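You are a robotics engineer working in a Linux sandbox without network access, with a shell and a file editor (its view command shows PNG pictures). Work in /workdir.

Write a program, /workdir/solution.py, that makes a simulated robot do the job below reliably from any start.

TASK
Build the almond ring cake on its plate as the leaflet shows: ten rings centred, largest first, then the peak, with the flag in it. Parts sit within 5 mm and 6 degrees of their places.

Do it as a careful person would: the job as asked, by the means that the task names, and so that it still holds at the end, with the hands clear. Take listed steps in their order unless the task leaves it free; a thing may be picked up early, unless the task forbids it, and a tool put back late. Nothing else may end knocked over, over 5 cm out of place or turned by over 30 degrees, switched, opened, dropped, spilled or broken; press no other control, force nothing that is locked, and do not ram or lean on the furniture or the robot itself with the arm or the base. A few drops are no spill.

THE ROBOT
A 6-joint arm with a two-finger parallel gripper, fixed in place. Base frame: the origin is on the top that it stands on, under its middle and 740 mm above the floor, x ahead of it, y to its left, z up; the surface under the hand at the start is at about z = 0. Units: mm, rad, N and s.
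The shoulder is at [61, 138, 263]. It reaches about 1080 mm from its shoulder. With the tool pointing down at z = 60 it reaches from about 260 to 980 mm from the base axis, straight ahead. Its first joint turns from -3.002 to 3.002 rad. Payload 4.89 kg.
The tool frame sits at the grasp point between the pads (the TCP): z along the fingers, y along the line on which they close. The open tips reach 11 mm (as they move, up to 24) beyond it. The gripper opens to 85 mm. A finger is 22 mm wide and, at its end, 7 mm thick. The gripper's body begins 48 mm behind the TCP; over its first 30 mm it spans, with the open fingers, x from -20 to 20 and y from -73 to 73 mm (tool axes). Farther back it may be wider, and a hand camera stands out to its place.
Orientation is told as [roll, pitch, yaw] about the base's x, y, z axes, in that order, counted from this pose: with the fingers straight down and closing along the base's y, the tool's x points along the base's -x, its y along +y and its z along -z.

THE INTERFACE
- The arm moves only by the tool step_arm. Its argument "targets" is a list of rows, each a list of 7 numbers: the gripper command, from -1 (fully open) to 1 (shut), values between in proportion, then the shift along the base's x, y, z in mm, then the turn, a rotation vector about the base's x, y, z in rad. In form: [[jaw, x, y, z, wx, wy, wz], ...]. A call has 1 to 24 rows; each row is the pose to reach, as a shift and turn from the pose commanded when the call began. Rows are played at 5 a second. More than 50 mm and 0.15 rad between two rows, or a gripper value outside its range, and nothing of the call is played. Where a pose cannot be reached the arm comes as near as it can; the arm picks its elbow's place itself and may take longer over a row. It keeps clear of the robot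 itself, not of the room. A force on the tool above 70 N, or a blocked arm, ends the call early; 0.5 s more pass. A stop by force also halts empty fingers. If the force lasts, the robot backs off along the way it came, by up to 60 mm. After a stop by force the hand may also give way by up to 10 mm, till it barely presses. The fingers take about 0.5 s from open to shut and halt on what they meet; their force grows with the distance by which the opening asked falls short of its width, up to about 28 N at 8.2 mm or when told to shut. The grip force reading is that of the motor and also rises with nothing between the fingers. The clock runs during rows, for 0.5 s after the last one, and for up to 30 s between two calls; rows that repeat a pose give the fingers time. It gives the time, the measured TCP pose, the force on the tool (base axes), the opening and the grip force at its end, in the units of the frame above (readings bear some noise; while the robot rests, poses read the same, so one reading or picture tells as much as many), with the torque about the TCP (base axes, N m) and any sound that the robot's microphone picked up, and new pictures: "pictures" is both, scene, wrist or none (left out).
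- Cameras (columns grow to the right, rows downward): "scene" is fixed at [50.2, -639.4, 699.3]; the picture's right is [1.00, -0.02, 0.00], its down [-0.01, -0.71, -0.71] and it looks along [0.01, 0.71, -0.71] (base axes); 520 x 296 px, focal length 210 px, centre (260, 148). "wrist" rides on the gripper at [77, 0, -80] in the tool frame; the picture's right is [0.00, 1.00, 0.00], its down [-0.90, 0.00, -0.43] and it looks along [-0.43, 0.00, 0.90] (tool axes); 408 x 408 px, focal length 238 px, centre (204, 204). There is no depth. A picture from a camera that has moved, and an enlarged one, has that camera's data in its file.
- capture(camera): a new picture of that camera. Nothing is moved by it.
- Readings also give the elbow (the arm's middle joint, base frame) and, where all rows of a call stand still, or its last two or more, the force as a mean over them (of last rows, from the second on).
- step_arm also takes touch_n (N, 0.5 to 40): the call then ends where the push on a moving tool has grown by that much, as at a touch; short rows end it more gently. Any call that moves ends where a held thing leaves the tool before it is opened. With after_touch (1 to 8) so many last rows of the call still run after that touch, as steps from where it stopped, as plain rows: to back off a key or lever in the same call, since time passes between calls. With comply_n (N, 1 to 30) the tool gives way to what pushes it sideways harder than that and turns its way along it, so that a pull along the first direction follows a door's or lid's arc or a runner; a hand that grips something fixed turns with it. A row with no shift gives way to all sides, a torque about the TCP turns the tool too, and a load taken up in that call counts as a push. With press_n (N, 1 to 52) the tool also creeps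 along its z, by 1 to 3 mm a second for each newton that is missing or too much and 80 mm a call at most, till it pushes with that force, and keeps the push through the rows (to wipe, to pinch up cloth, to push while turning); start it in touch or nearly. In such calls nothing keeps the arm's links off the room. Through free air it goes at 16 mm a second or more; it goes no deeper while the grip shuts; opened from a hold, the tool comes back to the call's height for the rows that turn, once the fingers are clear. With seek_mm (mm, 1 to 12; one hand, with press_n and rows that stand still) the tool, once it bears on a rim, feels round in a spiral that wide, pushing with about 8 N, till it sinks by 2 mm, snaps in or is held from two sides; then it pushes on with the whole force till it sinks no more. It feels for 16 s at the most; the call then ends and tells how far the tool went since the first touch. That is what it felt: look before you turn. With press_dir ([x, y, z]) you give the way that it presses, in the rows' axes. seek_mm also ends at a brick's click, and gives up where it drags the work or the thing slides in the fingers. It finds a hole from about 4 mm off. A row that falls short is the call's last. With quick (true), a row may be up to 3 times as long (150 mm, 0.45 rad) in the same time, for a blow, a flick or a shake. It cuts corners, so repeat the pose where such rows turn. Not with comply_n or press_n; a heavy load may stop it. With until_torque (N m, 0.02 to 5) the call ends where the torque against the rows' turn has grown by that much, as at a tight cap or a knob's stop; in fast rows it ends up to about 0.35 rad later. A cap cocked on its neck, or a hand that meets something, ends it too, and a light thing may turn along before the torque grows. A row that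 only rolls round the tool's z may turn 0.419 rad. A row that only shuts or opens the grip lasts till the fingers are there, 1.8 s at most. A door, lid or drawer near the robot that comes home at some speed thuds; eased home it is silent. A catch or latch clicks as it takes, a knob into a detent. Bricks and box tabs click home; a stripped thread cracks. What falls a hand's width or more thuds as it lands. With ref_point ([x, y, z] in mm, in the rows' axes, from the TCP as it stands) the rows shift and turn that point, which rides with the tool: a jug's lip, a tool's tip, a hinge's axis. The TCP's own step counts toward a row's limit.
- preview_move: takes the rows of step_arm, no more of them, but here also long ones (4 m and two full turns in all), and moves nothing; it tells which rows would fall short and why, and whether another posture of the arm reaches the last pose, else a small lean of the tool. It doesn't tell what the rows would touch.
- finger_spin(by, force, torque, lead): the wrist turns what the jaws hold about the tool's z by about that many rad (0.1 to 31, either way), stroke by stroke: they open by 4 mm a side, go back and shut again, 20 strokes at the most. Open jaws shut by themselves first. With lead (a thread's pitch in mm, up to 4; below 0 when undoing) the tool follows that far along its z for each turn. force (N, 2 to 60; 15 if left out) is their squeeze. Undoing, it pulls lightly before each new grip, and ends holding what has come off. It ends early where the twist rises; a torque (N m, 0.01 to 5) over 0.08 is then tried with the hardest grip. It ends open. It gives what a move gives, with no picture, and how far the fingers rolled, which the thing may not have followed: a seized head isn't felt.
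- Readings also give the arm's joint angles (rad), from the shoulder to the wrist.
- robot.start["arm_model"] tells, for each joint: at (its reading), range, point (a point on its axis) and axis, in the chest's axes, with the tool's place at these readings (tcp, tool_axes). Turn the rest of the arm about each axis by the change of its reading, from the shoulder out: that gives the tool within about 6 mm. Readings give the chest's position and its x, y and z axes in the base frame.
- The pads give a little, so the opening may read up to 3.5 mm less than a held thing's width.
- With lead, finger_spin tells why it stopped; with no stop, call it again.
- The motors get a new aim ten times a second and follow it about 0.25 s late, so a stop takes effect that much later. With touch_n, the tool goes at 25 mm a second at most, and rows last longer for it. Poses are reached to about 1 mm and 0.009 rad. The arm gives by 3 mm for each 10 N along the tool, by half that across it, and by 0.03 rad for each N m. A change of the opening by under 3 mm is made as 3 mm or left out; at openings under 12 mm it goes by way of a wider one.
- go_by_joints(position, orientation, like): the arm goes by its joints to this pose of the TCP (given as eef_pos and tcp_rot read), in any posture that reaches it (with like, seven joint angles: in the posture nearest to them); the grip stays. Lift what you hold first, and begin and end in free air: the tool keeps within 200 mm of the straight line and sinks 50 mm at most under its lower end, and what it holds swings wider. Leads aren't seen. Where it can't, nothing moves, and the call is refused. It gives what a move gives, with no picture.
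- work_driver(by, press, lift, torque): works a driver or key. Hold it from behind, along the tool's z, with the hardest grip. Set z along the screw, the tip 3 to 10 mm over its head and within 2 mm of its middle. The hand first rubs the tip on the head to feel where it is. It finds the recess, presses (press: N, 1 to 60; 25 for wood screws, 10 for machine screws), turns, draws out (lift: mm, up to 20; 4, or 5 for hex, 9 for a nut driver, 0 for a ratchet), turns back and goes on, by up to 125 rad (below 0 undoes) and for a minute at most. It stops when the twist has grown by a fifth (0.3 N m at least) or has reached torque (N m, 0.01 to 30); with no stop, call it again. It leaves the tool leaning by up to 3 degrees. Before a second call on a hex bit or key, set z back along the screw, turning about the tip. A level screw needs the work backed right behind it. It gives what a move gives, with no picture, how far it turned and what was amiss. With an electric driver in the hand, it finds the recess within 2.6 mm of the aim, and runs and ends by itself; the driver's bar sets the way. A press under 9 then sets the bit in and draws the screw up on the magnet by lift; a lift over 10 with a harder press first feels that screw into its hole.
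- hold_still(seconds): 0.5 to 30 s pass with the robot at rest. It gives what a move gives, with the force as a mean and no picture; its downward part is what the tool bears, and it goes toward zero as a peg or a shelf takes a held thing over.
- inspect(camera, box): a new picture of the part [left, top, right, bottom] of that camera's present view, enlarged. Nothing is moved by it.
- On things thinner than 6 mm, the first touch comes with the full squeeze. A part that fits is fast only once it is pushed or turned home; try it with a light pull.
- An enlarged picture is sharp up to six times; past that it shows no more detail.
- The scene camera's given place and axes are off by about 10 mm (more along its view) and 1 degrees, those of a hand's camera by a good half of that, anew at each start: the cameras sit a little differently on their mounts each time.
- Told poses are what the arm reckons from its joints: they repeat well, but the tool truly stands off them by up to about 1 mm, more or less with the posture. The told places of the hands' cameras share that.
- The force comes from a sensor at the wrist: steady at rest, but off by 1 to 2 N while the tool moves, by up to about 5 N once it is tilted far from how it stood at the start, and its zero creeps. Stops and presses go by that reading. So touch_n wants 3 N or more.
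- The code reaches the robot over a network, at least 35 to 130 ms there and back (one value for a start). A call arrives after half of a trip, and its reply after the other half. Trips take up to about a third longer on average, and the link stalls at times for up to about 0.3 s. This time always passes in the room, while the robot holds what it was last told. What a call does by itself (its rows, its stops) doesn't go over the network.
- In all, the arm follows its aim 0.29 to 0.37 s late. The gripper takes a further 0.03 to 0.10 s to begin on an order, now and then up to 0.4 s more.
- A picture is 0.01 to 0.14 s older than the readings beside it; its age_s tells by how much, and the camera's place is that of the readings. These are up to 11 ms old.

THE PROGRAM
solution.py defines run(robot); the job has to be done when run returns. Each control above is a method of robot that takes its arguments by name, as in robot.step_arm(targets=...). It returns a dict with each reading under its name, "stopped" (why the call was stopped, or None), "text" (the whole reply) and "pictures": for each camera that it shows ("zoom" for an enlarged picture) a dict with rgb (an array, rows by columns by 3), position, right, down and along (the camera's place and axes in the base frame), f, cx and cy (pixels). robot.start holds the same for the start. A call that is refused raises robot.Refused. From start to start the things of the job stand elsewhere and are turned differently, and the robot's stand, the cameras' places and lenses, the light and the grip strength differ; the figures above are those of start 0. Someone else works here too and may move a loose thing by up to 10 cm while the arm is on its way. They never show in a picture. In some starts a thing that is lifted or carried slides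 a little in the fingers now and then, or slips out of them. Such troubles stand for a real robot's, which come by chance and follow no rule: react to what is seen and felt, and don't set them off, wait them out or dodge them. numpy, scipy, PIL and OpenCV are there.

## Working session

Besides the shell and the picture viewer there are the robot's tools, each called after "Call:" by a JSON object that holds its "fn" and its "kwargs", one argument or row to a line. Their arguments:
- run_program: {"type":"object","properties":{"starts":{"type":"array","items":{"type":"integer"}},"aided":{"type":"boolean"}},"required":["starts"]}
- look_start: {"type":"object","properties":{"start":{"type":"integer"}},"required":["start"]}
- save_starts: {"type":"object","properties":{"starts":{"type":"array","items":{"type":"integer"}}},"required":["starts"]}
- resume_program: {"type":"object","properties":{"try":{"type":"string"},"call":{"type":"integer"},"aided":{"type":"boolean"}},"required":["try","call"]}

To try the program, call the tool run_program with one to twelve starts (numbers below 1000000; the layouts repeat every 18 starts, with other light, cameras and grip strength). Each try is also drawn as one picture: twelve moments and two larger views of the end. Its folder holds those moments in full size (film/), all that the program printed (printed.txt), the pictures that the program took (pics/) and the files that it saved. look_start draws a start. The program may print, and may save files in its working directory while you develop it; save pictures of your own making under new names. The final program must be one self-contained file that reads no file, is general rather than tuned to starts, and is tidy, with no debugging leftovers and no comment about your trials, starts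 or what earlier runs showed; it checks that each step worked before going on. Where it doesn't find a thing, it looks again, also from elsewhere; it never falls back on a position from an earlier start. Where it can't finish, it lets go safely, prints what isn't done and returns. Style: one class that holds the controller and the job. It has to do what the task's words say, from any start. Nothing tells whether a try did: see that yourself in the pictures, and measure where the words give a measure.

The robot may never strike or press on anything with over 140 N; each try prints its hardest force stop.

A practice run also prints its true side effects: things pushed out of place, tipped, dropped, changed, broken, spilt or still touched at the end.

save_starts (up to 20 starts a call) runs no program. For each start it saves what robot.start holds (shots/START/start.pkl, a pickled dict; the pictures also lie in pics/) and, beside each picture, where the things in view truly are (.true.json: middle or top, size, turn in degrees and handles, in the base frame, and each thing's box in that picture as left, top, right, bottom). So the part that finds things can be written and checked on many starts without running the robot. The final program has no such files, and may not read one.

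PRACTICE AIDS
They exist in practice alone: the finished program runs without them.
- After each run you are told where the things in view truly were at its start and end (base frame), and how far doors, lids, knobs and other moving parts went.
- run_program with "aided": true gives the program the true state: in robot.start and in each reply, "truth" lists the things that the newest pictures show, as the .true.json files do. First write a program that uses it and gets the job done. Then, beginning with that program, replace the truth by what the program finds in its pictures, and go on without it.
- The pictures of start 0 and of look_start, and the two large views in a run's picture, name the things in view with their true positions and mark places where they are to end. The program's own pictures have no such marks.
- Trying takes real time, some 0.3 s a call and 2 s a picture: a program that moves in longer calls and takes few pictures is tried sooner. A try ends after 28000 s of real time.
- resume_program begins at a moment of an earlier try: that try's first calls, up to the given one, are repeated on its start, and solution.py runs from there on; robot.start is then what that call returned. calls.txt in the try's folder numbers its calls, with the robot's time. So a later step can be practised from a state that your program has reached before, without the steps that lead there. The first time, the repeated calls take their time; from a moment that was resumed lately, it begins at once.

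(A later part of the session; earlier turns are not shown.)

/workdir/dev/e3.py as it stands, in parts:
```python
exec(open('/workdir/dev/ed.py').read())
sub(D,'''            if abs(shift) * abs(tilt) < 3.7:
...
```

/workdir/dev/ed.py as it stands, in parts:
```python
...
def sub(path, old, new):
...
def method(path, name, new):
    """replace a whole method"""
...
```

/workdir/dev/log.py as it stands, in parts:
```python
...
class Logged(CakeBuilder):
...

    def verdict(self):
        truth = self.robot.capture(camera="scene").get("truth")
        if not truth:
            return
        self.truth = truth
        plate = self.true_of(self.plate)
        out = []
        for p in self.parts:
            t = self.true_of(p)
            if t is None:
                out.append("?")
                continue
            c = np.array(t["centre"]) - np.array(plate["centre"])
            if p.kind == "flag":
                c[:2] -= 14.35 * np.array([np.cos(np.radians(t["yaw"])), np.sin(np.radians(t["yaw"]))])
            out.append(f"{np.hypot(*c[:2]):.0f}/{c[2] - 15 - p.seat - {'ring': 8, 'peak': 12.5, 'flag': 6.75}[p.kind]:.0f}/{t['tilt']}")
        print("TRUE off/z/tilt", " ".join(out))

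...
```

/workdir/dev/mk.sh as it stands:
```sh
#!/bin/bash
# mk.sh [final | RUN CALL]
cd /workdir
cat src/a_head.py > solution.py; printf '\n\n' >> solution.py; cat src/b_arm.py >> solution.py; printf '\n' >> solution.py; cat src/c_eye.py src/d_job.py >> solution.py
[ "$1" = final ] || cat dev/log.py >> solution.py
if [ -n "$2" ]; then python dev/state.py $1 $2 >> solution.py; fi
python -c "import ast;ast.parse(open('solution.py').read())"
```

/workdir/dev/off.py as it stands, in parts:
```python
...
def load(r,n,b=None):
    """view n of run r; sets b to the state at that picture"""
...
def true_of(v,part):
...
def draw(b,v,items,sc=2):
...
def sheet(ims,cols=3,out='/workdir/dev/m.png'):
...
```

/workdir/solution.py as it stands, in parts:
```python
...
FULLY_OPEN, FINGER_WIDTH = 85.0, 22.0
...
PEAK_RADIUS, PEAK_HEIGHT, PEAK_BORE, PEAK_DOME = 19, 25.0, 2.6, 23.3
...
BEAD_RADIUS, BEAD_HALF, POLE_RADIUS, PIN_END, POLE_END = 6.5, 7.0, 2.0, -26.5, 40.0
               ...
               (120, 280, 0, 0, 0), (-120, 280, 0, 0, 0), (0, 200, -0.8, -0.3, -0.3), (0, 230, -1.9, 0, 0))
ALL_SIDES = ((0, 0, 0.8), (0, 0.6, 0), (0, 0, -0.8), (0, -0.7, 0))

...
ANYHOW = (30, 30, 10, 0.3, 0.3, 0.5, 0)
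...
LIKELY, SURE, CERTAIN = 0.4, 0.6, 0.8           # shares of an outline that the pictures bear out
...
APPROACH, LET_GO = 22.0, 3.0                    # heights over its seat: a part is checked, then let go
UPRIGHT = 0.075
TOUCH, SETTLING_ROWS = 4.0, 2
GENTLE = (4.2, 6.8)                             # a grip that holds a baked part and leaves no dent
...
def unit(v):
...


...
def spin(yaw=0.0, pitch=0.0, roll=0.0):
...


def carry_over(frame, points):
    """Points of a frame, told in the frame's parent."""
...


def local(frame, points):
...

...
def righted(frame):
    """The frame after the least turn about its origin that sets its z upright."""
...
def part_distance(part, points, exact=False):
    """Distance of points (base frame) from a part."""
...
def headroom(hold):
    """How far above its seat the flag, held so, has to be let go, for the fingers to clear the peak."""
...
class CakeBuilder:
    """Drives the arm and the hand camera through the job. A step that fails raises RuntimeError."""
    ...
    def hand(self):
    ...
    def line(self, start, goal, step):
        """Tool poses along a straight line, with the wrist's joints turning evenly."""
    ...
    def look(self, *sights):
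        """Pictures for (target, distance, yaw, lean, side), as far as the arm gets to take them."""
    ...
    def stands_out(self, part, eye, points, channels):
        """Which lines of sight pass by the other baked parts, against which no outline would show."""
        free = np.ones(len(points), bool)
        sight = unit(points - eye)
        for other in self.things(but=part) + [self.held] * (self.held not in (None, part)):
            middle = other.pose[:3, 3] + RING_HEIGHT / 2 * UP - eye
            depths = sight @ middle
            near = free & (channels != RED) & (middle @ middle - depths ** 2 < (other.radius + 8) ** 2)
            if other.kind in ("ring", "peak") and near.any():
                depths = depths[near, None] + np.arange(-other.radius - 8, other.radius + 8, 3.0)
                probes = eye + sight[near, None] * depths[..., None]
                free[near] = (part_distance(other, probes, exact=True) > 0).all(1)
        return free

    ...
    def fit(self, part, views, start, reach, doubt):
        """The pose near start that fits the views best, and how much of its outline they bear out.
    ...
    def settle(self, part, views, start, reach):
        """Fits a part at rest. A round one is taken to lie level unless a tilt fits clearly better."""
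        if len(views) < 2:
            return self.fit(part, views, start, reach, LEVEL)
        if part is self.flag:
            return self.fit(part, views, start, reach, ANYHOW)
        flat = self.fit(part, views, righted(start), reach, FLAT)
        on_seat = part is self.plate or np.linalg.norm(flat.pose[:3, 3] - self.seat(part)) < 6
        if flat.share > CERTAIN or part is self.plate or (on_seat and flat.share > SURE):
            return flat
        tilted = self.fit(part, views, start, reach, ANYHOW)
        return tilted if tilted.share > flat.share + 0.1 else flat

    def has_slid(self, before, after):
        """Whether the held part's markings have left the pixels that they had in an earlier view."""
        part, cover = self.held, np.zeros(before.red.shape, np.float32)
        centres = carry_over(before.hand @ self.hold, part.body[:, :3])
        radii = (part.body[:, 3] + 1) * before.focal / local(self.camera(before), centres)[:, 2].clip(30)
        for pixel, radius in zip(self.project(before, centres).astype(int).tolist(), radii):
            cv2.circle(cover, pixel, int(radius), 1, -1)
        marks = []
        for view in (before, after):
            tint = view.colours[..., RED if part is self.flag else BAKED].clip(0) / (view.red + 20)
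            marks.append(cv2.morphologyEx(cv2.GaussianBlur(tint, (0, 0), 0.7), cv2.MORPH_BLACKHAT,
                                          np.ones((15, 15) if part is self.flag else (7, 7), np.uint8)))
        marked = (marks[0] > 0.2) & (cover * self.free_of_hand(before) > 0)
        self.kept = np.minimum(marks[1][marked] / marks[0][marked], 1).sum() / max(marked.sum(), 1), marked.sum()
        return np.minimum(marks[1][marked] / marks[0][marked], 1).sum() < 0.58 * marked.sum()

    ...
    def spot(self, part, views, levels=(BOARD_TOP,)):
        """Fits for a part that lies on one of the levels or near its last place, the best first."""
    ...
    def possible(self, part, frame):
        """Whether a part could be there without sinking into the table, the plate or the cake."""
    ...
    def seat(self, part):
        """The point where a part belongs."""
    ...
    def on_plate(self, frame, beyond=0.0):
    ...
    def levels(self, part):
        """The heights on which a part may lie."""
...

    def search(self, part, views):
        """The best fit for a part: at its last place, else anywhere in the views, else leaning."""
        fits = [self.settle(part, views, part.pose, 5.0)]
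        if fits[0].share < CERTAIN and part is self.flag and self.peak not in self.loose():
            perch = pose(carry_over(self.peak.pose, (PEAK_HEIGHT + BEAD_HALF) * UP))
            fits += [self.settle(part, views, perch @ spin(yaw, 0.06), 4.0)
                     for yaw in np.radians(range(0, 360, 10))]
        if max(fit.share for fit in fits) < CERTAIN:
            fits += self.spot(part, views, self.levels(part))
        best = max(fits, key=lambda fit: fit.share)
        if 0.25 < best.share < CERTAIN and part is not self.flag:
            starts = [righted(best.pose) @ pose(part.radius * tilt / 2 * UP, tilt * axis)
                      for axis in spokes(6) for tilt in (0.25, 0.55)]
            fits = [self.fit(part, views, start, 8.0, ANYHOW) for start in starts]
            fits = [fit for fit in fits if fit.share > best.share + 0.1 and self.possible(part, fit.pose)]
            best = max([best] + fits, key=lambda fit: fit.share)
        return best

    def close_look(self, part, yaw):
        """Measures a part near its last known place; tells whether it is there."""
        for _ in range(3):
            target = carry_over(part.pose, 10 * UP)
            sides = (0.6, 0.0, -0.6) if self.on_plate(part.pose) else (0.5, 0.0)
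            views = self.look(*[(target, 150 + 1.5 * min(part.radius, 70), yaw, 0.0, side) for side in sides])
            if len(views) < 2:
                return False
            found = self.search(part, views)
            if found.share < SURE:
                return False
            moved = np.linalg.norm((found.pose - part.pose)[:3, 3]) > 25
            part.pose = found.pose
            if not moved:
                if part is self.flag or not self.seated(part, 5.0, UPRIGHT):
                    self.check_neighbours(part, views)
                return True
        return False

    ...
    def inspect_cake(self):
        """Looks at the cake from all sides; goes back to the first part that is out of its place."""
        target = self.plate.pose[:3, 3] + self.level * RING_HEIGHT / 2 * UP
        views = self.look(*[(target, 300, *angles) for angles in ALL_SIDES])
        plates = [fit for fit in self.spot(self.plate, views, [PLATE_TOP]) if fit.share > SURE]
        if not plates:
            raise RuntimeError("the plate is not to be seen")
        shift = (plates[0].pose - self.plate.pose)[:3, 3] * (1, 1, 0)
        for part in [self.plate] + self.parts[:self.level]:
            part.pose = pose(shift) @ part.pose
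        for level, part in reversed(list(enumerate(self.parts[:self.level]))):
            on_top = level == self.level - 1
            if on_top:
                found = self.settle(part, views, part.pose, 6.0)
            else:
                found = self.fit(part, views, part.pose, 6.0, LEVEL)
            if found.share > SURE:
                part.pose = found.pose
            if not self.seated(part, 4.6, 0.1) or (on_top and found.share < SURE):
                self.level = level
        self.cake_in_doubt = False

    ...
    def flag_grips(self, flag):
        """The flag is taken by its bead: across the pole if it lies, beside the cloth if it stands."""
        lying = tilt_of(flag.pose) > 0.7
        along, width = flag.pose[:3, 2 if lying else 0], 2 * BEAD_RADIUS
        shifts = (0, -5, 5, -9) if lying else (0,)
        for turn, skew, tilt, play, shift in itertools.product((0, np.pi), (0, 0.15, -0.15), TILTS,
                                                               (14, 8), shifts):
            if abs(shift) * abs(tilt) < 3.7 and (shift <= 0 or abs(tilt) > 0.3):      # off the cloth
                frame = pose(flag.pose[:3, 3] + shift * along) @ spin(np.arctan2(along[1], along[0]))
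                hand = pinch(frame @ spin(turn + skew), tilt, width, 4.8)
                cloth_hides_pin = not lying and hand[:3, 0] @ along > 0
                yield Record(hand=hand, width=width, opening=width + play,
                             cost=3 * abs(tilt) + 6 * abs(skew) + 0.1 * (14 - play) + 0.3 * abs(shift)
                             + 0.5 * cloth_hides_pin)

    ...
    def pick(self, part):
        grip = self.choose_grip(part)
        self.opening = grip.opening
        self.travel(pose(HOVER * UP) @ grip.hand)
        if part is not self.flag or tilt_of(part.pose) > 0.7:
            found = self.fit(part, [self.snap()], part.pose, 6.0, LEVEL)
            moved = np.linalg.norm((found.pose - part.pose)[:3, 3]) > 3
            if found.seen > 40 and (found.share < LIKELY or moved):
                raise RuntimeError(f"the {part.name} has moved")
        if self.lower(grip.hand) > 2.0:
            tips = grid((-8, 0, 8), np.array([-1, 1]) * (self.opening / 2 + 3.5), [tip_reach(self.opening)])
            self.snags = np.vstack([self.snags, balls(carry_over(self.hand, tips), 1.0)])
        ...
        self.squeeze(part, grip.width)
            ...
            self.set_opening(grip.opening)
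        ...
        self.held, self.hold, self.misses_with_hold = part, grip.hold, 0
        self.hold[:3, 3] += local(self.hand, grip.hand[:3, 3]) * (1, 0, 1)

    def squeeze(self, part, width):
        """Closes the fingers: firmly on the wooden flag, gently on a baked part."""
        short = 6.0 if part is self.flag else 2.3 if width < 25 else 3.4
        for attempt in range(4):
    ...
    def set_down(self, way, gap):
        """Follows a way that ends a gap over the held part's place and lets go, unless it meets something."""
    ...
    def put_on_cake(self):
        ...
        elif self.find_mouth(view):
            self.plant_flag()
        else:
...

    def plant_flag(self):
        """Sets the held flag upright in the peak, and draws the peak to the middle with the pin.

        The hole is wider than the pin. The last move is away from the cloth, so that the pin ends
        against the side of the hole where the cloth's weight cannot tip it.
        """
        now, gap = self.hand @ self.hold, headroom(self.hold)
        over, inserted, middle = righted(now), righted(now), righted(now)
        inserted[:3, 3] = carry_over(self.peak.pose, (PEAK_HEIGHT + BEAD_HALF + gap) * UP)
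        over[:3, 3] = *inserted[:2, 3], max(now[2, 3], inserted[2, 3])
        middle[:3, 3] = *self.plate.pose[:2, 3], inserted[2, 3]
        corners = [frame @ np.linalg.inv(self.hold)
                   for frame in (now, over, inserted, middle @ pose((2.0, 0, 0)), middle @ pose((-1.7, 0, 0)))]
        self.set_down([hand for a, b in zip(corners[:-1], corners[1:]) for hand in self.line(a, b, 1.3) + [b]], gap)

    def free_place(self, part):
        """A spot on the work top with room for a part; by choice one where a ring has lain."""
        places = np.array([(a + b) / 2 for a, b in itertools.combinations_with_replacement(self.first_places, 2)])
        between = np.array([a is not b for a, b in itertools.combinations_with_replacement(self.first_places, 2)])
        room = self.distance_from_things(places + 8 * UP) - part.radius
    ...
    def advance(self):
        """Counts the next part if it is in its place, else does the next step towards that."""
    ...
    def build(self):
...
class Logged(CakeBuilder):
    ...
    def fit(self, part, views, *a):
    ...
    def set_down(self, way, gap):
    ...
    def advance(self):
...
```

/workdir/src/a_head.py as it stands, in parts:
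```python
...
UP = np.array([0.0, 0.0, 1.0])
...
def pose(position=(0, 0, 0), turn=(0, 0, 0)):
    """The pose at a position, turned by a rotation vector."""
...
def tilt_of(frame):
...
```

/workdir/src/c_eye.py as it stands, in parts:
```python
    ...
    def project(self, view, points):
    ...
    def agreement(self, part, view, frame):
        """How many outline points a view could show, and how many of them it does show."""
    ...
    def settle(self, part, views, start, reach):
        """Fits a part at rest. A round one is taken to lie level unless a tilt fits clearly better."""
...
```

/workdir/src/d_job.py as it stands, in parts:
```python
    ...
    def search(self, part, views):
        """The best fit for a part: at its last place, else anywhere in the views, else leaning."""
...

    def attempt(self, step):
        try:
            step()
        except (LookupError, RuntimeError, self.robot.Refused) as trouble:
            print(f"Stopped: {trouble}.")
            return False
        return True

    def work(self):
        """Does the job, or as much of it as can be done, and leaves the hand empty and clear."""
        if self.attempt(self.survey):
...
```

Call:
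{"fn": "resume_program", "kwargs": {
  "try": "027_start2",
  "call": 537,
  "aided": true
}}

```text
start 2: the program ran to its end; ended at 1242 s after 117 calls; force stops 0; side effects: none; picture: runs/029_start2/film.png
truly, at the start (base frame, mm): footed cake plate middle [600.0, 50.0, 15.0], turned 126.0 degrees; almond ring middle [403.0, -399.0, 14.0], turned 118.0 degrees; almond ring middle [972.0, 195.0, 16.0], turned 44.0 degrees; almond ring middle [322.0, -194.0, 16.0], turned 45.0 degrees; almond ring middle [583.0, -209.0, 16.0], turned 45.0 degrees; almond ring middle [883.0, 76.0, 16.0], turned -141.0 degrees; almond ring middle [872.0, 333.0, 16.0], turned -125.0 degrees; almond ring middle [816.0, 174.0, 16.0], turned -134.0 degrees; almond ring middle [467.0, -148.0, 16.0], turned 45.0 degrees; almond ring middle [424.0, -65.0, 16.0], turned 30.0 degrees; almond ring middle [754.0, 125.0, 16.0], turned 44.0 degrees; almond peak middle [781.0, 271.0, 21.0], turned -39.0 degrees; cake flag middle [1002.0, 302.0, 7.0], turned 107.0 degrees; ring cake leaflet middle [410.0, 208.0, 133.0], turned 42.0 degrees
truly, at the end (base frame, mm): footed cake plate middle [600.0, 50.0, 15.0], turned 126.0 degrees; almond ring middle [600.0, 49.0, 38.0], turned 148.0 degrees; almond ring middle [600.0, 50.0, 54.0], turned -46.0 degrees; almond ring middle [600.0, 51.0, 70.0], turned 65.0 degrees; almond ring middle [598.0, 51.0, 86.0], turned 65.0 degrees; almond ring middle [601.0, 50.0, 102.0], turned -150.0 degrees; almond ring middle [601.0, 51.0, 118.0], turned -155.0 degrees; almond ring middle [601.0, 50.0, 134.0], turned -143.0 degrees; almond ring middle [601.0, 50.0, 150.0], turned 65.0 degrees; almond ring middle [602.0,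 50.0, 166.0], turned 50.0 degrees; almond ring middle [602.0, 50.0, 182.0], turned 45.0 degrees; almond peak middle [600.0, 50.0, 203.0], turned -124.0 degrees; cake flag middle [590.0, 41.0, 229.0], turned -138.0 degrees; ring cake leaflet middle [440.0, 236.0, 133.0], turned 43.0 degrees
.3 188. ] 0 est [  2.2   0.3 193.7]
>>> back     flag [ -2.2  -0.9 216. ] -141.0 TILT 2 peak [ -1.4  -0.1 188. ] 0 est [ -2.7  -0.3 193.4]
>>> opened   flag [ -0.1   0.1 213. ] -141.0 TILT 4 peak [ -2.   -0.9 188. ] 0 est 
>>> away     flag [ -0.1   0.1 213. ] -141.0 TILT 4 peak [ -2.   -0.9 188. ] 0 est 

[1174s p200 c610] look flag n1 share 0.92/162 [587.9  42.5 229.3] t4.6 err[-1.1  1.5  1.3] T4 seat-off [-0.1  1.   0.9]
[1174s p200 c610]   peak [600.5  52.2 203.4] t3.6 err[-0.5  0.2  0.4] T0 off [1.3 2.2 0.1] bead [ 1.8  0.  32.8]
[1174s p200 c610]   grip flag cost 2.5 angles [ -13.4   -7.1    9.  -128.8] room 22
[1186s p200 c613]   lower left 0.0 [ 0.3 -0.2 -0. ] F [0.1, -0.3, 0.5] 
[1188s p200 c614]   squeeze w13.0 asked 7.0 12.8 23.0 calls 1
>>> closed   flag [ -0.1  -0.2 213. ] -140.0 TILT 4 peak [ -2.1  -0.9 188. ] 0 est [ -0.5  -0.5 192.9]
>>> up       flag [ -0.8  -0.9 214. ] -140.0 TILT 0 peak [ -1.4  -0.1 188. ] 0 est [ -0.6  -0.5 192.9]
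>>> +2       flag [  2.   -0.7 214. ] -140.0 TILT 0 peak [  1.5  -1.3 188. ] 0 est [  2.3  -0.9 192.6]
>>> back     flag [ -3.   -0.4 214. ] -140.0 TILT 1 peak [ -2.2   0.5 187. ] 0 est [ -2.7   0.6 192.4]
>>> opened   flag [ -2.3   0.3 214. ] -140.0 TILT 0 peak [ -2.2   0.5 188. ] 0 est 
>>> away     flag [ -2.3   0.3 214. ] -140.0 TILT 0 peak [ -2.2   0.5 188. ] 0 est 

[1215s p205 c634] look flag n1 share 0.91/162 [590.1  43.5 229.6] t0.6 err[-0.9  1.5  0.6] T0 seat-off [1.6 1.9 0.1]
[1215s p205 c634]   peak [600.5  52.2 203.4] t3.6 err[-1.5  1.2  0.4] T0 off [1.3 2.2 0.1] bead [-0.1  0.5 31.9]
[1215s p205 c634]   grip flag cost 2.9 angles [ -13.3   -7.     9.1 -128. ] room 21
[1227s p205 c637]   lower left 0.0 [-0.   0.1 -0.3] F [0.3, 0.0, 0.7] 
[1229s p205 c638]   squeeze w13.0 asked 7.0 12.8 18.0 calls 1
>>> closed   flag [ -2.2  -1.5 214. ] -138.0 TILT 0 peak [ -2.1  -0.8 188. ] 0 est [ -2.6  -0.8 192.1]
>>> up       flag [ -1.6  -1.  214. ] -137.0 TILT 1 peak [ -2.1  -0.8 188. ] 0 est [ -2.5  -0.5 192.1]
>>> +2       flag [  2.7  -0.5 214. ] -138.0 TILT 1 peak [  2.2  -0.6 188. ] 0 est [  1.9  -0.3 192. ]
>>> back     flag [ -1.6  -0.7 214. ] -138.0 TILT 1 peak [  0.   0. 188.] 0 est [ -1.5  -0.4 192.3]
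>>> opened   flag [ -0.9  -0.  214. ] -138.0 TILT 0 peak [  0.   0. 188.] 0 est 
>>> away     flag [ -0.9  -0.  214. ] -138.0 TILT 0 peak [  0.   0. 188.] 0 est 

Not done: flag.
[1242s p207 c652] END level 11 cpu 5
TRUE off/z/tilt 1/0/0 0/0/0 1/0/0 2/0/0 1/0/0 1/0/0 1/0/0 1/0/0 2/0/0 2/0/0 0/0/0 1/0/0
```

```bash
cd /workdir; grep ">>>\|^$\|look flag\|grip flag" runs/029_start2/printed.txt | cut -c1-150
```

```text
[1044s p184 c542] look flag n1 share 1.00/252 [427.5 -16.1  13.2] t89.7 err[-0.5  0.9  1.2] T90 seat-off 
[1044s p184 c542]   grip flag cost 0.2 angles [-21.7   0.   -0.   59.3] room 37
>>> first    flag [  2.7  -0.7 213. ] -157.0 TILT 6 peak [ -0.4  -0.9 188. ] 0 est 
[1090s p190 c562] look flag n1 share 0.94/167 [583.2  45.8 228.9] t6.2 err[-0.8  1.8  0.9] T6 seat-off [-2.5  0.8  0.9]
[1090s p190 c562]   grip flag cost 2.6 angles [ -12.2   -9.5    6.5 -146.1] room 22
>>> closed   flag [  1.2  -2.9 213. ] -151.0 TILT 4 peak [  0.4  -1.4 187. ] 0 est [  1.9  -2.4 192.9]
>>> up       flag [  0.8  -1.5 215. ] -151.0 TILT 2 peak [  1.3  -1.8 188. ] 0 est [  1.6  -1.7 193.7]
>>> +2       flag [  1.3  -0.7 215. ] -151.0 TILT 2 peak [  1.7  -1.  188. ] 0 est [  2.2  -0.3 193.4]
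>>> back     flag [ -2.7   0.4 216. ] -151.0 TILT 3 peak [ -1.4  -0.4 188. ] 0 est [ -1.8   0.  193.6]
>>> opened   flag [  0.6   0.2 213. ] -144.0 TILT 5 peak [ -1.4  -0.2 188. ] 0 est 
>>> away     flag [  0.6   0.2 213. ] -144.0 TILT 5 peak [ -1.4  -0.2 188. ] 0 est 

[1132s p195 c586] look flag n37 share 0.91/162 [587.2  42.4 228.9] t5.1 err[-0.8  1.4  0.9] T5 seat-off [-0.3  0.4  0.7]
[1132s p195 c586]   grip flag cost 2.6 angles [ -13.3   -7.6    8.6 -131.6] room 22
>>> closed   flag [  0.6  -0.6 213. ] -141.0 TILT 4 peak [ -1.4  -0.1 188. ] 0 est [ -0.   -0.  192.7]
>>> up       flag [  0.6  -0.6 216. ] -141.0 TILT 2 peak [  0.8  -0.6 188. ] 0 est [  0.2  -0.4 193.7]
>>> +2       flag [  2.   -0.4 216. ] -141.0 TILT 2 peak [  2.8   0.3 188. ] 0 est [  2.2   0.3 193.7]
>>> back     flag [ -2.2  -0.9 216. ] -141.0 TILT 2 peak [ -1.4  -0.1 188. ] 0 est [ -2.7  -0.3 193.4]
>>> opened   flag [ -0.1   0.1 213. ] -141.0 TILT 4 peak [ -2.   -0.9 188. ] 0 est 
>>> away     flag [ -0.1   0.1 213. ] -141.0 TILT 4 peak [ -2.   -0.9 188. ] 0 est 

[1174s p200 c610] look flag n1 share 0.92/162 [587.9  42.5 229.3] t4.6 err[-1.1  1.5  1.3] T4 seat-off [-0.1  1.   0.9]
[1174s p200 c610]   grip flag cost 2.5 angles [ -13.4   -7.1    9.  -128.8] room 22
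>>> closed   flag [ -0.1  -0.2 213. ] -140.0 TILT 4 peak [ -2.1  -0.9 188. ] 0 est [ -0.5  -0.5 192.9]
>>> up       flag [ -0.8  -0.9 214. ] -140.0 TILT 0 peak [ -1.4  -0.1 188. ] 0 est [ -0.6  -0.5 192.9]
>>> +2       flag [  2.   -0.7 214. ] -140.0 TILT 0 peak [  1.5  -1.3 188. ] 0 est [  2.3  -0.9 192.6]
>>> back     flag [ -3.   -0.4 214. ] -140.0 TILT 1 peak [ -2.2   0.5 187. ] 0 est [ -2.7   0.6 192.4]
>>> opened   flag [ -2.3   0.3 214. ] -140.0 TILT 0 peak [ -2.2   0.5 188. ] 0 est 
>>> away     flag [ -2.3   0.3 214. ] -140.0 TILT 0 peak [ -2.2   0.5 188. ] 0 est 

[1215s p205 c634] look flag n1 share 0.91/162 [590.1  43.5 229.6] t0.6 err[-0.9  1.5  0.6] T0 seat-off [1.6 1.9 0.1]
[1215s p205 c634]   grip flag cost 2.9 angles [ -13.3   -7.     9.1 -128. ] room 21
>>> closed   flag [ -2.2  -1.5 214. ] -138.0 TILT 0 peak [ -2.1  -0.8 188. ] 0 est [ -2.6  -0.8 192.1]
>>> up       flag [ -1.6  -1.  214. ] -137.0 TILT 1 peak [ -2.1  -0.8 188. ] 0 est [ -2.5  -0.5 192.1]
>>> +2       flag [  2.7  -0.5 214. ] -138.0 TILT 1 peak [  2.2  -0.6 188. ] 0 est [  1.9  -0.3 192. ]
>>> back     flag [ -1.6  -0.7 214. ] -138.0 TILT 1 peak [  0.   0. 188.] 0 est [ -1.5  -0.4 192.3]
>>> opened   flag [ -0.9  -0.  214. ] -138.0 TILT 0 peak [  0.   0. 188.] 0 est 
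>>> away     flag [ -0.9  -0.  214. ] -138.0 TILT 0 peak [  0.   0. 188.] 0 est 
```

```bash
cd /workdir; cat > dev/t7.py <<'E'
exec(open('/workdir/dev/off.py').read())
ims=[]
for r,n in (('029_start2',190),('029_start2',205),('028_start2',197)):
    k=4 if n==197 else 3
    vs=[load(r,m)[1] for m in range(n-k+1,n+1)]; b,v=load(r,n)
    b.flag.pose=b.search(b.flag,vs).pose if k==3 else b.flag.pose
    f=b.settle(b.peak,vs,b.peak.pose,6.0)
    print(f.share,f.seen,f.pose[:3,3]+(0,0,12.5)-true_of(v,b.peak)['centre'],np.degrees(tilt_of(f.pose)),[b.agreement(b.peak,x,f.pose) for x in vs])
    for x in vs:
        im=draw(b,x,[(b.peak,f.pose)],sc=4); c=(b.project(x,f.pose[:3,3]+20*UP)*4).astype(int)
        ims.append(im[c[1]-160:c[1]+160,c[0]-160:c[0]+160])
sheet(ims,5)
E
python dev/t7.py
```

```text
0.4368932038834951 103 [-0.8  2.   0.4] 0.16184150700188293 [(np.int64(37), np.int64(22)), (np.int64(32), np.int64(0)), (np.int64(34), np.int64(23))]
0.4380952380952381 105 [-1.1  1.9  0.1] 0.010513911978552455 [(np.int64(38), np.int64(24)), (np.int64(32), np.int64(0)), (np.int64(35), np.int64(22))]
0.6 155 [-0.2  0.3  0.6] 0.03074773283514404 [(np.int64(39), np.int64(24)), (np.int64(38), np.int64(28)), (np.int64(39), np.int64(19)), (np.int64(39), np.int64(22))]
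```

View /workdir/dev/m.png

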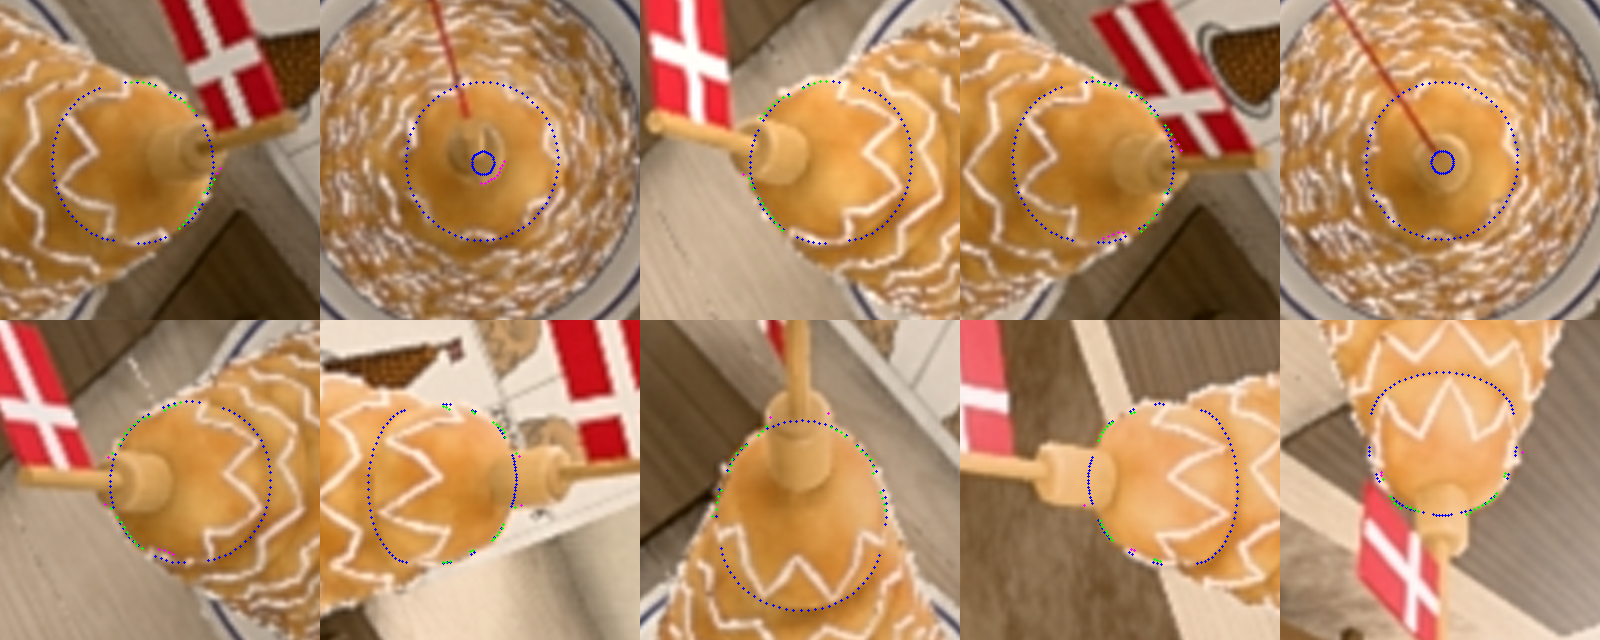

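```bash
cd /workdir; cat > dev/e4.py <<'E'
exec(open('/workdir/dev/ed.py').read())
sub(C,'''            if other.kind in ("ring", "peak") and near.any():''','''            if other is not self.plate and near.any():''')
sub(C,'''                free[near] = (part_distance(other, probes, exact=True) > 0).all(1)''','''                free[near] = (part_distance(other, probes, exact=True) > (other is self.flag)).all(1)''')
sub(C,'''        on_seat = part is self.plate or np.linalg.norm(flat.pose[:3, 3] - self.seat(part)) < 6
        if flat.share > CERTAIN or part is self.plate or (on_seat and flat.share > SURE):
            return flat
''','''        if part is self.plate or self.convincing(part, flat):
            return flat
''')
sub(C,'''    def has_slid(''','''    def convincing(self, part, fit):
        """Whether a fit leaves no need to try others. A round part on its seat can only lie level."""
        on_seat = part is not self.flag and np.linalg.norm(fit.pose[:3, 3] - self.seat(part)) < 6
        return fit.share > (SURE if on_seat and fit.seen > 60 else CERTAIN)

    def has_slid(''')
method(D,'search','''
    def search(self, part, views):
        """The best fit for a part: at its last place, else anywhere in the views, else leaning."""
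        fits = [self.settle(part, views, part.pose, 5.0)]
        if fits[0].share < CERTAIN and part is self.flag and self.on_plate(part.pose):
            perch = pose(carry_over(self.peak.pose, (PEAK_HEIGHT + BEAD_HALF) * UP))
            fits += [self.settle(part, views, perch @ spin(yaw, 0.06), 4.0)
                     for yaw in np.radians(range(0, 360, 10))]
        if not any(self.convincing(part, fit) for fit in fits):
            fits += self.spot(part, views, self.levels(part))
        best = max(fits, key=lambda fit: fit.share)
        if best.share > 0.25 and part is not self.flag and not self.convincing(part, best):
            starts = [righted(best.pose) @ pose(part.radius * tilt / 2 * UP, tilt * axis)
                      for axis in spokes(6) for tilt in (0.25, 0.55)]
            fits = [self.fit(part, views, start, 8.0, ANYHOW) for start in starts]
            fits = [fit for fit in fits if fit.share > best.share + 0.1 and self.possible(part, fit.pose)]
            best = max([best] + fits, key=lambda fit: fit.share)
        return best
''')
sub(D,'''            sides = (0.6, 0.0, -0.6) if self.on_plate(part.pose) else (0.5, 0.0)
            views = self.look(*[(target, 150 + 1.5 * min(part.radius, 70), yaw, 0.0, side) for side in sides])
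''','''            leans = ((0, 0.6), (0, 0), (0, -0.6)) if self.on_plate(part.pose) else ((0, 0.5), (0, 0))
            if part is self.flag and tilt_of(part.pose) < LYING:
                leans = ALL_SIDES
            views = self.look(*[(target, 150 + 1.5 * part.radius, yaw, *lean) for lean in leans])
''')
sub(D,'''        views = self.look(*[(target, 300, *angles) for angles in ALL_SIDES])''','''        views = self.look(*[(target, 300, 0.0, *lean) for lean in ALL_SIDES])''')
sub(A,'''ALL_SIDES = ((0, 0, 0.8), (0, 0.6, 0), (0, 0, -0.8), (0, -0.7, 0))''','''ALL_SIDES = ((0, 0.8), (0.6, 0), (0, -0.8), (-0.7, 0))''')
sub(A,'''UPRIGHT = 0.075
''','''UPRIGHT, LYING = 0.075, 0.7                     # tilts
''')
sub(D,'''        lying = tilt_of(flag.pose) > 0.7''','''        lying = tilt_of(flag.pose) > LYING''')
sub(D,'''or tilt_of(part.pose) > 0.7:''','''or tilt_of(part.pose) > LYING:''')
sub(D,'''        self.hold[:3, 3] += local(self.hand, grip.hand[:3, 3]) * (1, 0, 1)
''','''        self.hold[:3, 3] += local(self.hand, grip.hand[:3, 3]) * (1, 0, 1)
        if part is self.flag:                   # the pads turn the pole into their middle plane
            pole = self.hold[:3, 2]
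            self.hold[:3, :3] = (pose(turn=np.cross(pole, unit(pole * (1, 0, 1)))) @ self.hold)[:3, :3]
''')
method(D,'plant_flag','''
    def plant_flag(self):
        """Sets the held flag upright in the peak, and draws the peak to the middle with the pin.

        The hole is wider than the pin, and the cloth's weight tips the flag unless it is let go
        without a drop, with the pin against the side of the hole that is away from the cloth.
        """
        now = self.hand @ self.hold
        perch = carry_over(self.peak.pose, (PEAK_HEIGHT + BEAD_HALF) * UP)
        resting = now[2, 3] - 4 * tilt_of(now) - 0.3        # a leaning bead stands on its rim
        height = min(resting, perch[2] + headroom(self.hold))
        middle, cloth = np.append(self.plate.pose[:2, 3], height), righted(now)[:3, 0]
        places = [(*perch[:2], max(now[2, 3], height + 1.2)), (*perch[:2], height + 1.2),
                  middle + 1.5 * cloth + 1.2 * UP, middle - 1.2 * cloth + 1.2 * UP, middle - 1.4 * cloth]
        corners = [self.hand] + [pose(place - now[:3, 3]) @ righted(now) @ np.linalg.inv(self.hold)
                                 for place in places]
        way = [hand for a, b in zip(corners[:-1], corners[1:]) for hand in self.line(a, b, 1.3) + [b]]
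        self.set_down(way, height - perch[2])
''')
E
python dev/e4.py; python dev/t7.py; cat > dev/x2.py <<'E'
def experiment(self):
    self.put_leaflet_back=lambda:None
    def truth(tag):
        self.truth=self.robot.capture(camera="scene")["truth"]
        f,p,q=self.true_of(self.flag),self.true_of(self.peak),self.true_of(self.plate)
        print('>>>',tag,'flag',f['centre'],f['yaw'],'TILT',f['tilt'],'peak',np.array(p['centre'])-q['centre'],p['tilt'])
    CakeBuilder.build(self)
    truth('built')
    for k in range(4):
        self.level=11; self.tries=0
        self.opening=FULLY_OPEN
        self.pick(self.flag)
        now=self.hand@self.hold
        spoil=now@pose((2.5,[0,2,-2,3,0][k],3),(0,0.1,0))@spin([0.6,0.6,0.6,0.6,0.5][k])
        self.set_down(self.line(self.hand,spoil@np.linalg.inv(self.hold),1.0),3)
        truth('spoiled')
        self.tries=0
        while self.level==11 and self.tries<5:
            self.advance()
        truth('fixed')
    self.robot.hold_still(seconds=30)
    truth('later')
Logged.build=experiment
E
dev/mk.sh 027_start2 537; cat dev/x2.py >> solution.py
```

```text
0.86 50 [-0.9  1.6 -0. ] 0.02744467248585348 [(np.int64(26), np.int64(21)), (np.int64(0), np.int64(0)), (np.int64(24), np.int64(22))]
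0.7777777777777778 45 [-1.1  1.8 -0.1] 0.00924226011255478 [(np.int64(19), np.int64(13)), (np.int64(0), np.int64(0)), (np.int64(26), np.int64(22))]
0.8681318681318682 91 [-0.3  0.3  0.5] 0.025453645092740465 [(np.int64(22), np.int64(22)), (np.int64(27), np.int64(27)), (np.int64(24), np.int64(19)), (np.int64(18), np.int64(11))]
```

Call:
{"fn": "resume_program", "kwargs": {
  "try": "027_start2",
  "call": 537,
  "aided": true
}}

```text
start 2: the program ran to its end; ended at 1521 s after 186 calls; force stops 0; side effects: none; picture: runs/030_start2/film.png
truly, at the start (base frame, mm): footed cake plate middle [600.0, 50.0, 15.0], turned 126.0 degrees; almond ring middle [403.0, -399.0, 14.0], turned 118.0 degrees; almond ring middle [972.0, 195.0, 16.0], turned 44.0 degrees; almond ring middle [322.0, -194.0, 16.0], turned 45.0 degrees; almond ring middle [583.0, -209.0, 16.0], turned 45.0 degrees; almond ring middle [883.0, 76.0, 16.0], turned -141.0 degrees; almond ring middle [872.0, 333.0, 16.0], turned -125.0 degrees; almond ring middle [816.0, 174.0, 16.0], turned -134.0 degrees; almond ring middle [467.0, -148.0, 16.0], turned 45.0 degrees; almond ring middle [424.0, -65.0, 16.0], turned 30.0 degrees; almond ring middle [754.0, 125.0, 16.0], turned 44.0 degrees; almond peak middle [781.0, 271.0, 21.0], turned -39.0 degrees; cake flag middle [1002.0, 302.0, 7.0], turned 107.0 degrees; ring cake leaflet middle [410.0, 208.0, 133.0], turned 42.0 degrees
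truly, at the end (base frame, mm): footed cake plate middle [600.0, 50.0, 15.0], turned 126.0 degrees; almond ring middle [600.0, 49.0, 38.0], turned 148.0 degrees; almond ring middle [600.0, 50.0, 54.0], turned -46.0 degrees; almond ring middle [600.0, 51.0, 70.0], turned 65.0 degrees; almond ring middle [598.0, 51.0, 86.0], turned 65.0 degrees; almond ring middle [601.0, 50.0, 102.0], turned -150.0 degrees; almond ring middle [601.0, 51.0, 118.0], turned -155.0 degrees; almond ring middle [601.0, 50.0, 134.0], turned -143.0 degrees; almond ring middle [601.0, 50.0, 150.0], turned 65.0 degrees; almond ring middle [602.0, 50.0, 166.0], turned 50.0 degrees; almond ring middle [602.0, 50.0, 182.0], turned 45.0 degrees; almond peak middle [600.0, 50.0, 203.0], turned -125.0 degrees; cake flag middle [614.0, 51.0, 229.0], turned 5.0 degrees; ring cake leaflet middle [440.0, 236.0, 133.0], turned 43.0 degrees
] T0 seat-off [-0.8  1.2  0.1]
[1339s p215 c656]   peak [599.4  51.6 203.1] t0.0 err[-1.6  1.6  0.1] T0 off [-0.1  0.9 -0.2] bead [-0.5 -0.5 32.3]
>>> fixed flag [606.0, 38.0, 229.0] -65.0 TILT 0 peak [  1.   0. 188.] 0
[1339s p215 c657]   grip flag cost 2.3 angles [ -8.9   0.   -0.  -55.8] room 19
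[1348s p215 c659]   lower left 0.0 [ 0.1 -0.1  0.1] F [0.6, 0.0, 0.0] 
[1349s p215 c660]   squeeze w13.0 asked 7.0 12.8 21.6 calls 1
>>> spoiled flag [614.0, 42.0, 228.0] -27.0 TILT 7 peak [ -1.  -1. 188.] 0
[1376s p219 c672] look flag n1 share 0.91/352 [613.4  42.7 228.7] t7.3 err[-0.6  0.7  0.7] T7 seat-off [ 0.4 -1.1  1. ]
[1376s p219 c672]   peak [598.2  50.5 203.4] t0.0 err[-0.8  1.5  0.4] T0 off [-1.4 -0.2  0.1] bead [ 2.   0.1 32.9]
[1376s p219 c672]   grip flag cost 1.9 angles [ -9.1   0.   -0.  -18.5] room 20
[1384s p219 c674]   lower left 0.0 [ 0.5 -0.2  0.4] F [0.6, -0.3, 0.4] 
[1385s p219 c675]   squeeze w13.0 asked 7.0 12.8 23.5 calls 1
[1416s p223 c687] look flag n1 share 0.89/348 [611.5  44.1 229.9] t0.4 err[-0.5  1.1  0.9] T0 seat-off [-0.9  0.1  0.4]
[1416s p223 c687]   peak [599.   50.5 203.2] t0.0 err[-1.   1.5  0.2] T0 off [-0.6 -0.2 -0.1] bead [-0.4  0.1 32.5]
>>> fixed flag [612.0, 43.0, 229.0] -27.0 TILT 0 peak [  0.  -1. 188.] 0
[1416s p223 c688]   grip flag cost 2.1 angles [ -9.    0.   -0.  -18.5] room 20
[1424s p223 c690]   lower left 0.0 [-0.2 -0.1 -0.2] F [0.2, -0.9, 0.3] 
[1425s p223 c691]   squeeze w13.0 asked 7.0 12.8 22.8 calls 1
>>> spoiled flag [618.0, 54.0, 228.0] 7.0 TILT 7 peak [  1.   2. 188.] 0
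[1451s p227 c703] look flag n1 share 0.93/230 [617.5  55.1 228.6] t7.2 err[-0.5  1.1  0.6] T7 seat-off [3.  2.7 0.9]
[1451s p227 c703]   peak [600.3  52.5 203.1] t0.0 err[-0.7  0.5  0.1] T0 off [ 0.7  1.8 -0.2] bead [ 2.4  0.6 33.1]
[1451s p227 c703]   grip flag cost 1.8 angles [-8.6  0.  -0.  15.3] room 20
[1458s p227 c705]   lower left 0.0 [-0.2  0.3  0.4] F [0.7, -0.3, 0.0] 
[1459s p227 c706]   squeeze w13.0 asked 7.0 12.8 23.2 calls 1
[1487s p231 c717] look flag n1 share 0.92/226 [613.2  52.7 230. ] t0.3 err[-0.8  1.7  1. ] T0 seat-off [-0.7  0.7  0.5]
[1487s p231 c717]   peak [599.2  51.3 203.4] t0.0 err[-0.8  1.3  0.4] T0 off [-0.3  0.6  0.1] bead [-0.4  0.1 32.4]
>>> fixed flag [614.0, 51.0, 229.0] 5.0 TILT 0 peak [  0.   0. 188.] 0
>>> later flag [614.0, 51.0, 229.0] 5.0 TILT 0 peak [  0.   0. 188.] 0
[1520s p231 c721] END level 12 cpu 9
TRUE off/z/tilt 1/0/0 0/0/0 1/0/0 2/0/0 1/0/0 1/0/0 1/0/0 1/0/0 2/0/0 2/0/0 0/0/0 0/0/0
```

```bash
cd /workdir; grep ">>>\|look flag\|  peak\|inspect\|Trying\|Stopped" runs/030_start2/printed.txt | cut -c1-150
```

```text
[1044s p184 c542] look flag n1 share 1.00/252 [427.5 -16.1  13.3] t90.5 err[-0.5  0.9  1.3] T90 seat-off 
[1098s p191 c564] look flag n37 share 0.87/350 [585.7  42.3 229. ] t4.7 err[-1.3  1.3  1. ] T4 seat-off [-1.8  0.1  0.6]
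[1098s p191 c564]   peak [598.5  51.2 203.3] t0.0 err[-0.5  1.2  0.3] T0 off [-1.   0.4 -0. ] bead [ 0.8 -0.2 32.6]
[1146s p195 c580] look flag n1 share 0.85/349 [589.2  42.6 229.7] t0.7 err[-0.8  1.6  0.7] T0 seat-off [0.6 1.2 0.3]
[1146s p195 c580]   peak [599.7  51.1 203.5] t0.0 err[-1.3  1.1  0.5] T0 off [0.2 0.3 0.1] bead [-0.9 -0.4 32.1]
[1168s p199 c589] inspect 12 -> 12 0.89/385 0.89/100 0.56/70 0.65/68 0.56/66 0.59/64 0.54/89 0.61/89 0.60/81 0.64/86 0.53/99 0.69/250
>>> built flag [590.0, 41.0, 229.0] -140.0 TILT 0 peak [  1.   0. 188.] 0
>>> spoiled flag [596.0, 33.0, 228.0] -102.0 TILT 7 peak [  0.   0. 188.] 0
[1213s p203 c607] look flag n1 share 0.85/291 [594.8  34.3 228.1] t7.4 err[-1.2  1.3  0.1] T7 seat-off [-1.4 -1.6  0.4]
[1213s p203 c607]   peak [599.2  51.2 203.1] t0.0 err[-0.8  1.2  0.1] T0 off [-0.4  0.5 -0.3] bead [ 2.3 -0.5 32.7]
[1257s p207 c623] look flag n1 share 0.84/287 [595.9  36.7 228.9] t2.9 err[-1.1  0.7 -0.1] T3 seat-off [-0.7  0.4  0.1]
[1257s p207 c623]   peak [599.   51.7 203.1] t0.0 err[-1.   0.7  0.1] T0 off [-0.6  1.  -0.2] bead [ 0.7 -0.  32.3]
>>> fixed flag [597.0, 36.0, 229.0] -101.0 TILT 3 peak [  0.   1. 188.] 0
>>> spoiled flag [607.0, 34.0, 228.0] -66.0 TILT 6 peak [  1.   0. 188.] 0
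[1298s p211 c641] look flag n1 share 0.88/288 [605.7  34.9 228.7] t6.3 err[-1.3  0.9  0.7] T6 seat-off [-0.1 -2.1  0.7]
[1298s p211 c641]   peak [599.4  50.7 203.3] t0.0 err[-1.6  0.7  0.3] T0 off [-0.1  0.   0. ] bead [ 2.  -0.8 32.7]
[1339s p215 c656] look flag n1 share 0.89/281 [605.   38.9 229.6] t1.0 err[-1.   0.9  0.6] T0 seat-off [-0.8  1.2  0.1]
[1339s p215 c656]   peak [599.4  51.6 203.1] t0.0 err[-1.6  1.6  0.1] T0 off [-0.1  0.9 -0.2] bead [-0.5 -0.5 32.3]
>>> fixed flag [606.0, 38.0, 229.0] -65.0 TILT 0 peak [  1.   0. 188.] 0
>>> spoiled flag [614.0, 42.0, 228.0] -27.0 TILT 7 peak [ -1.  -1. 188.] 0
[1376s p219 c672] look flag n1 share 0.91/352 [613.4  42.7 228.7] t7.3 err[-0.6  0.7  0.7] T7 seat-off [ 0.4 -1.1  1. ]
[1376s p219 c672]   peak [598.2  50.5 203.4] t0.0 err[-0.8  1.5  0.4] T0 off [-1.4 -0.2  0.1] bead [ 2.   0.1 32.9]
[1416s p223 c687] look flag n1 share 0.89/348 [611.5  44.1 229.9] t0.4 err[-0.5  1.1  0.9] T0 seat-off [-0.9  0.1  0.4]
[1416s p223 c687]   peak [599.   50.5 203.2] t0.0 err[-1.   1.5  0.2] T0 off [-0.6 -0.2 -0.1] bead [-0.4  0.1 32.5]
>>> fixed flag [612.0, 43.0, 229.0] -27.0 TILT 0 peak [  0.  -1. 188.] 0
>>> spoiled flag [618.0, 54.0, 228.0] 7.0 TILT 7 peak [  1.   2. 188.] 0
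[1451s p227 c703] look flag n1 share 0.93/230 [617.5  55.1 228.6] t7.2 err[-0.5  1.1  0.6] T7 seat-off [3.  2.7 0.9]
[1451s p227 c703]   peak [600.3  52.5 203.1] t0.0 err[-0.7  0.5  0.1] T0 off [ 0.7  1.8 -0.2] bead [ 2.4  0.6 33.1]
[1487s p231 c717] look flag n1 share 0.92/226 [613.2  52.7 230. ] t0.3 err[-0.8  1.7  1. ] T0 seat-off [-0.7  0.7  0.5]
[1487s p231 c717]   peak [599.2  51.3 203.4] t0.0 err[-0.8  1.3  0.4] T0 off [-0.3  0.6  0.1] bead [-0.4  0.1 32.4]
>>> fixed flag [614.0, 51.0, 229.0] 5.0 TILT 0 peak [  0.   0. 188.] 0
>>> later flag [614.0, 51.0, 229.0] 5.0 TILT 0 peak [  0.   0. 188.] 0
```

```bash
cd /workdir; cat > dev/e5.py <<'E'
exec(open('/workdir/dev/ed.py').read())
method(D,'attempt','''
    def attempt(self, step):
        try:
            step()
        except Exception as trouble:
            print(f"Stopped: {trouble}.")
            return False
        return True
''')
sub(L,'''    def verdict(self):''','''    def attempt(self, step):
        def traced():
            try:
                step()
            except Exception:
                print("".join(traceback.format_exc().splitlines(True)[-9:]))
                raise
        return super().attempt(traced)

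    def verdict(self):''')
E
python dev/e5.py; dev/mk.sh
```

```text
(no output)
```

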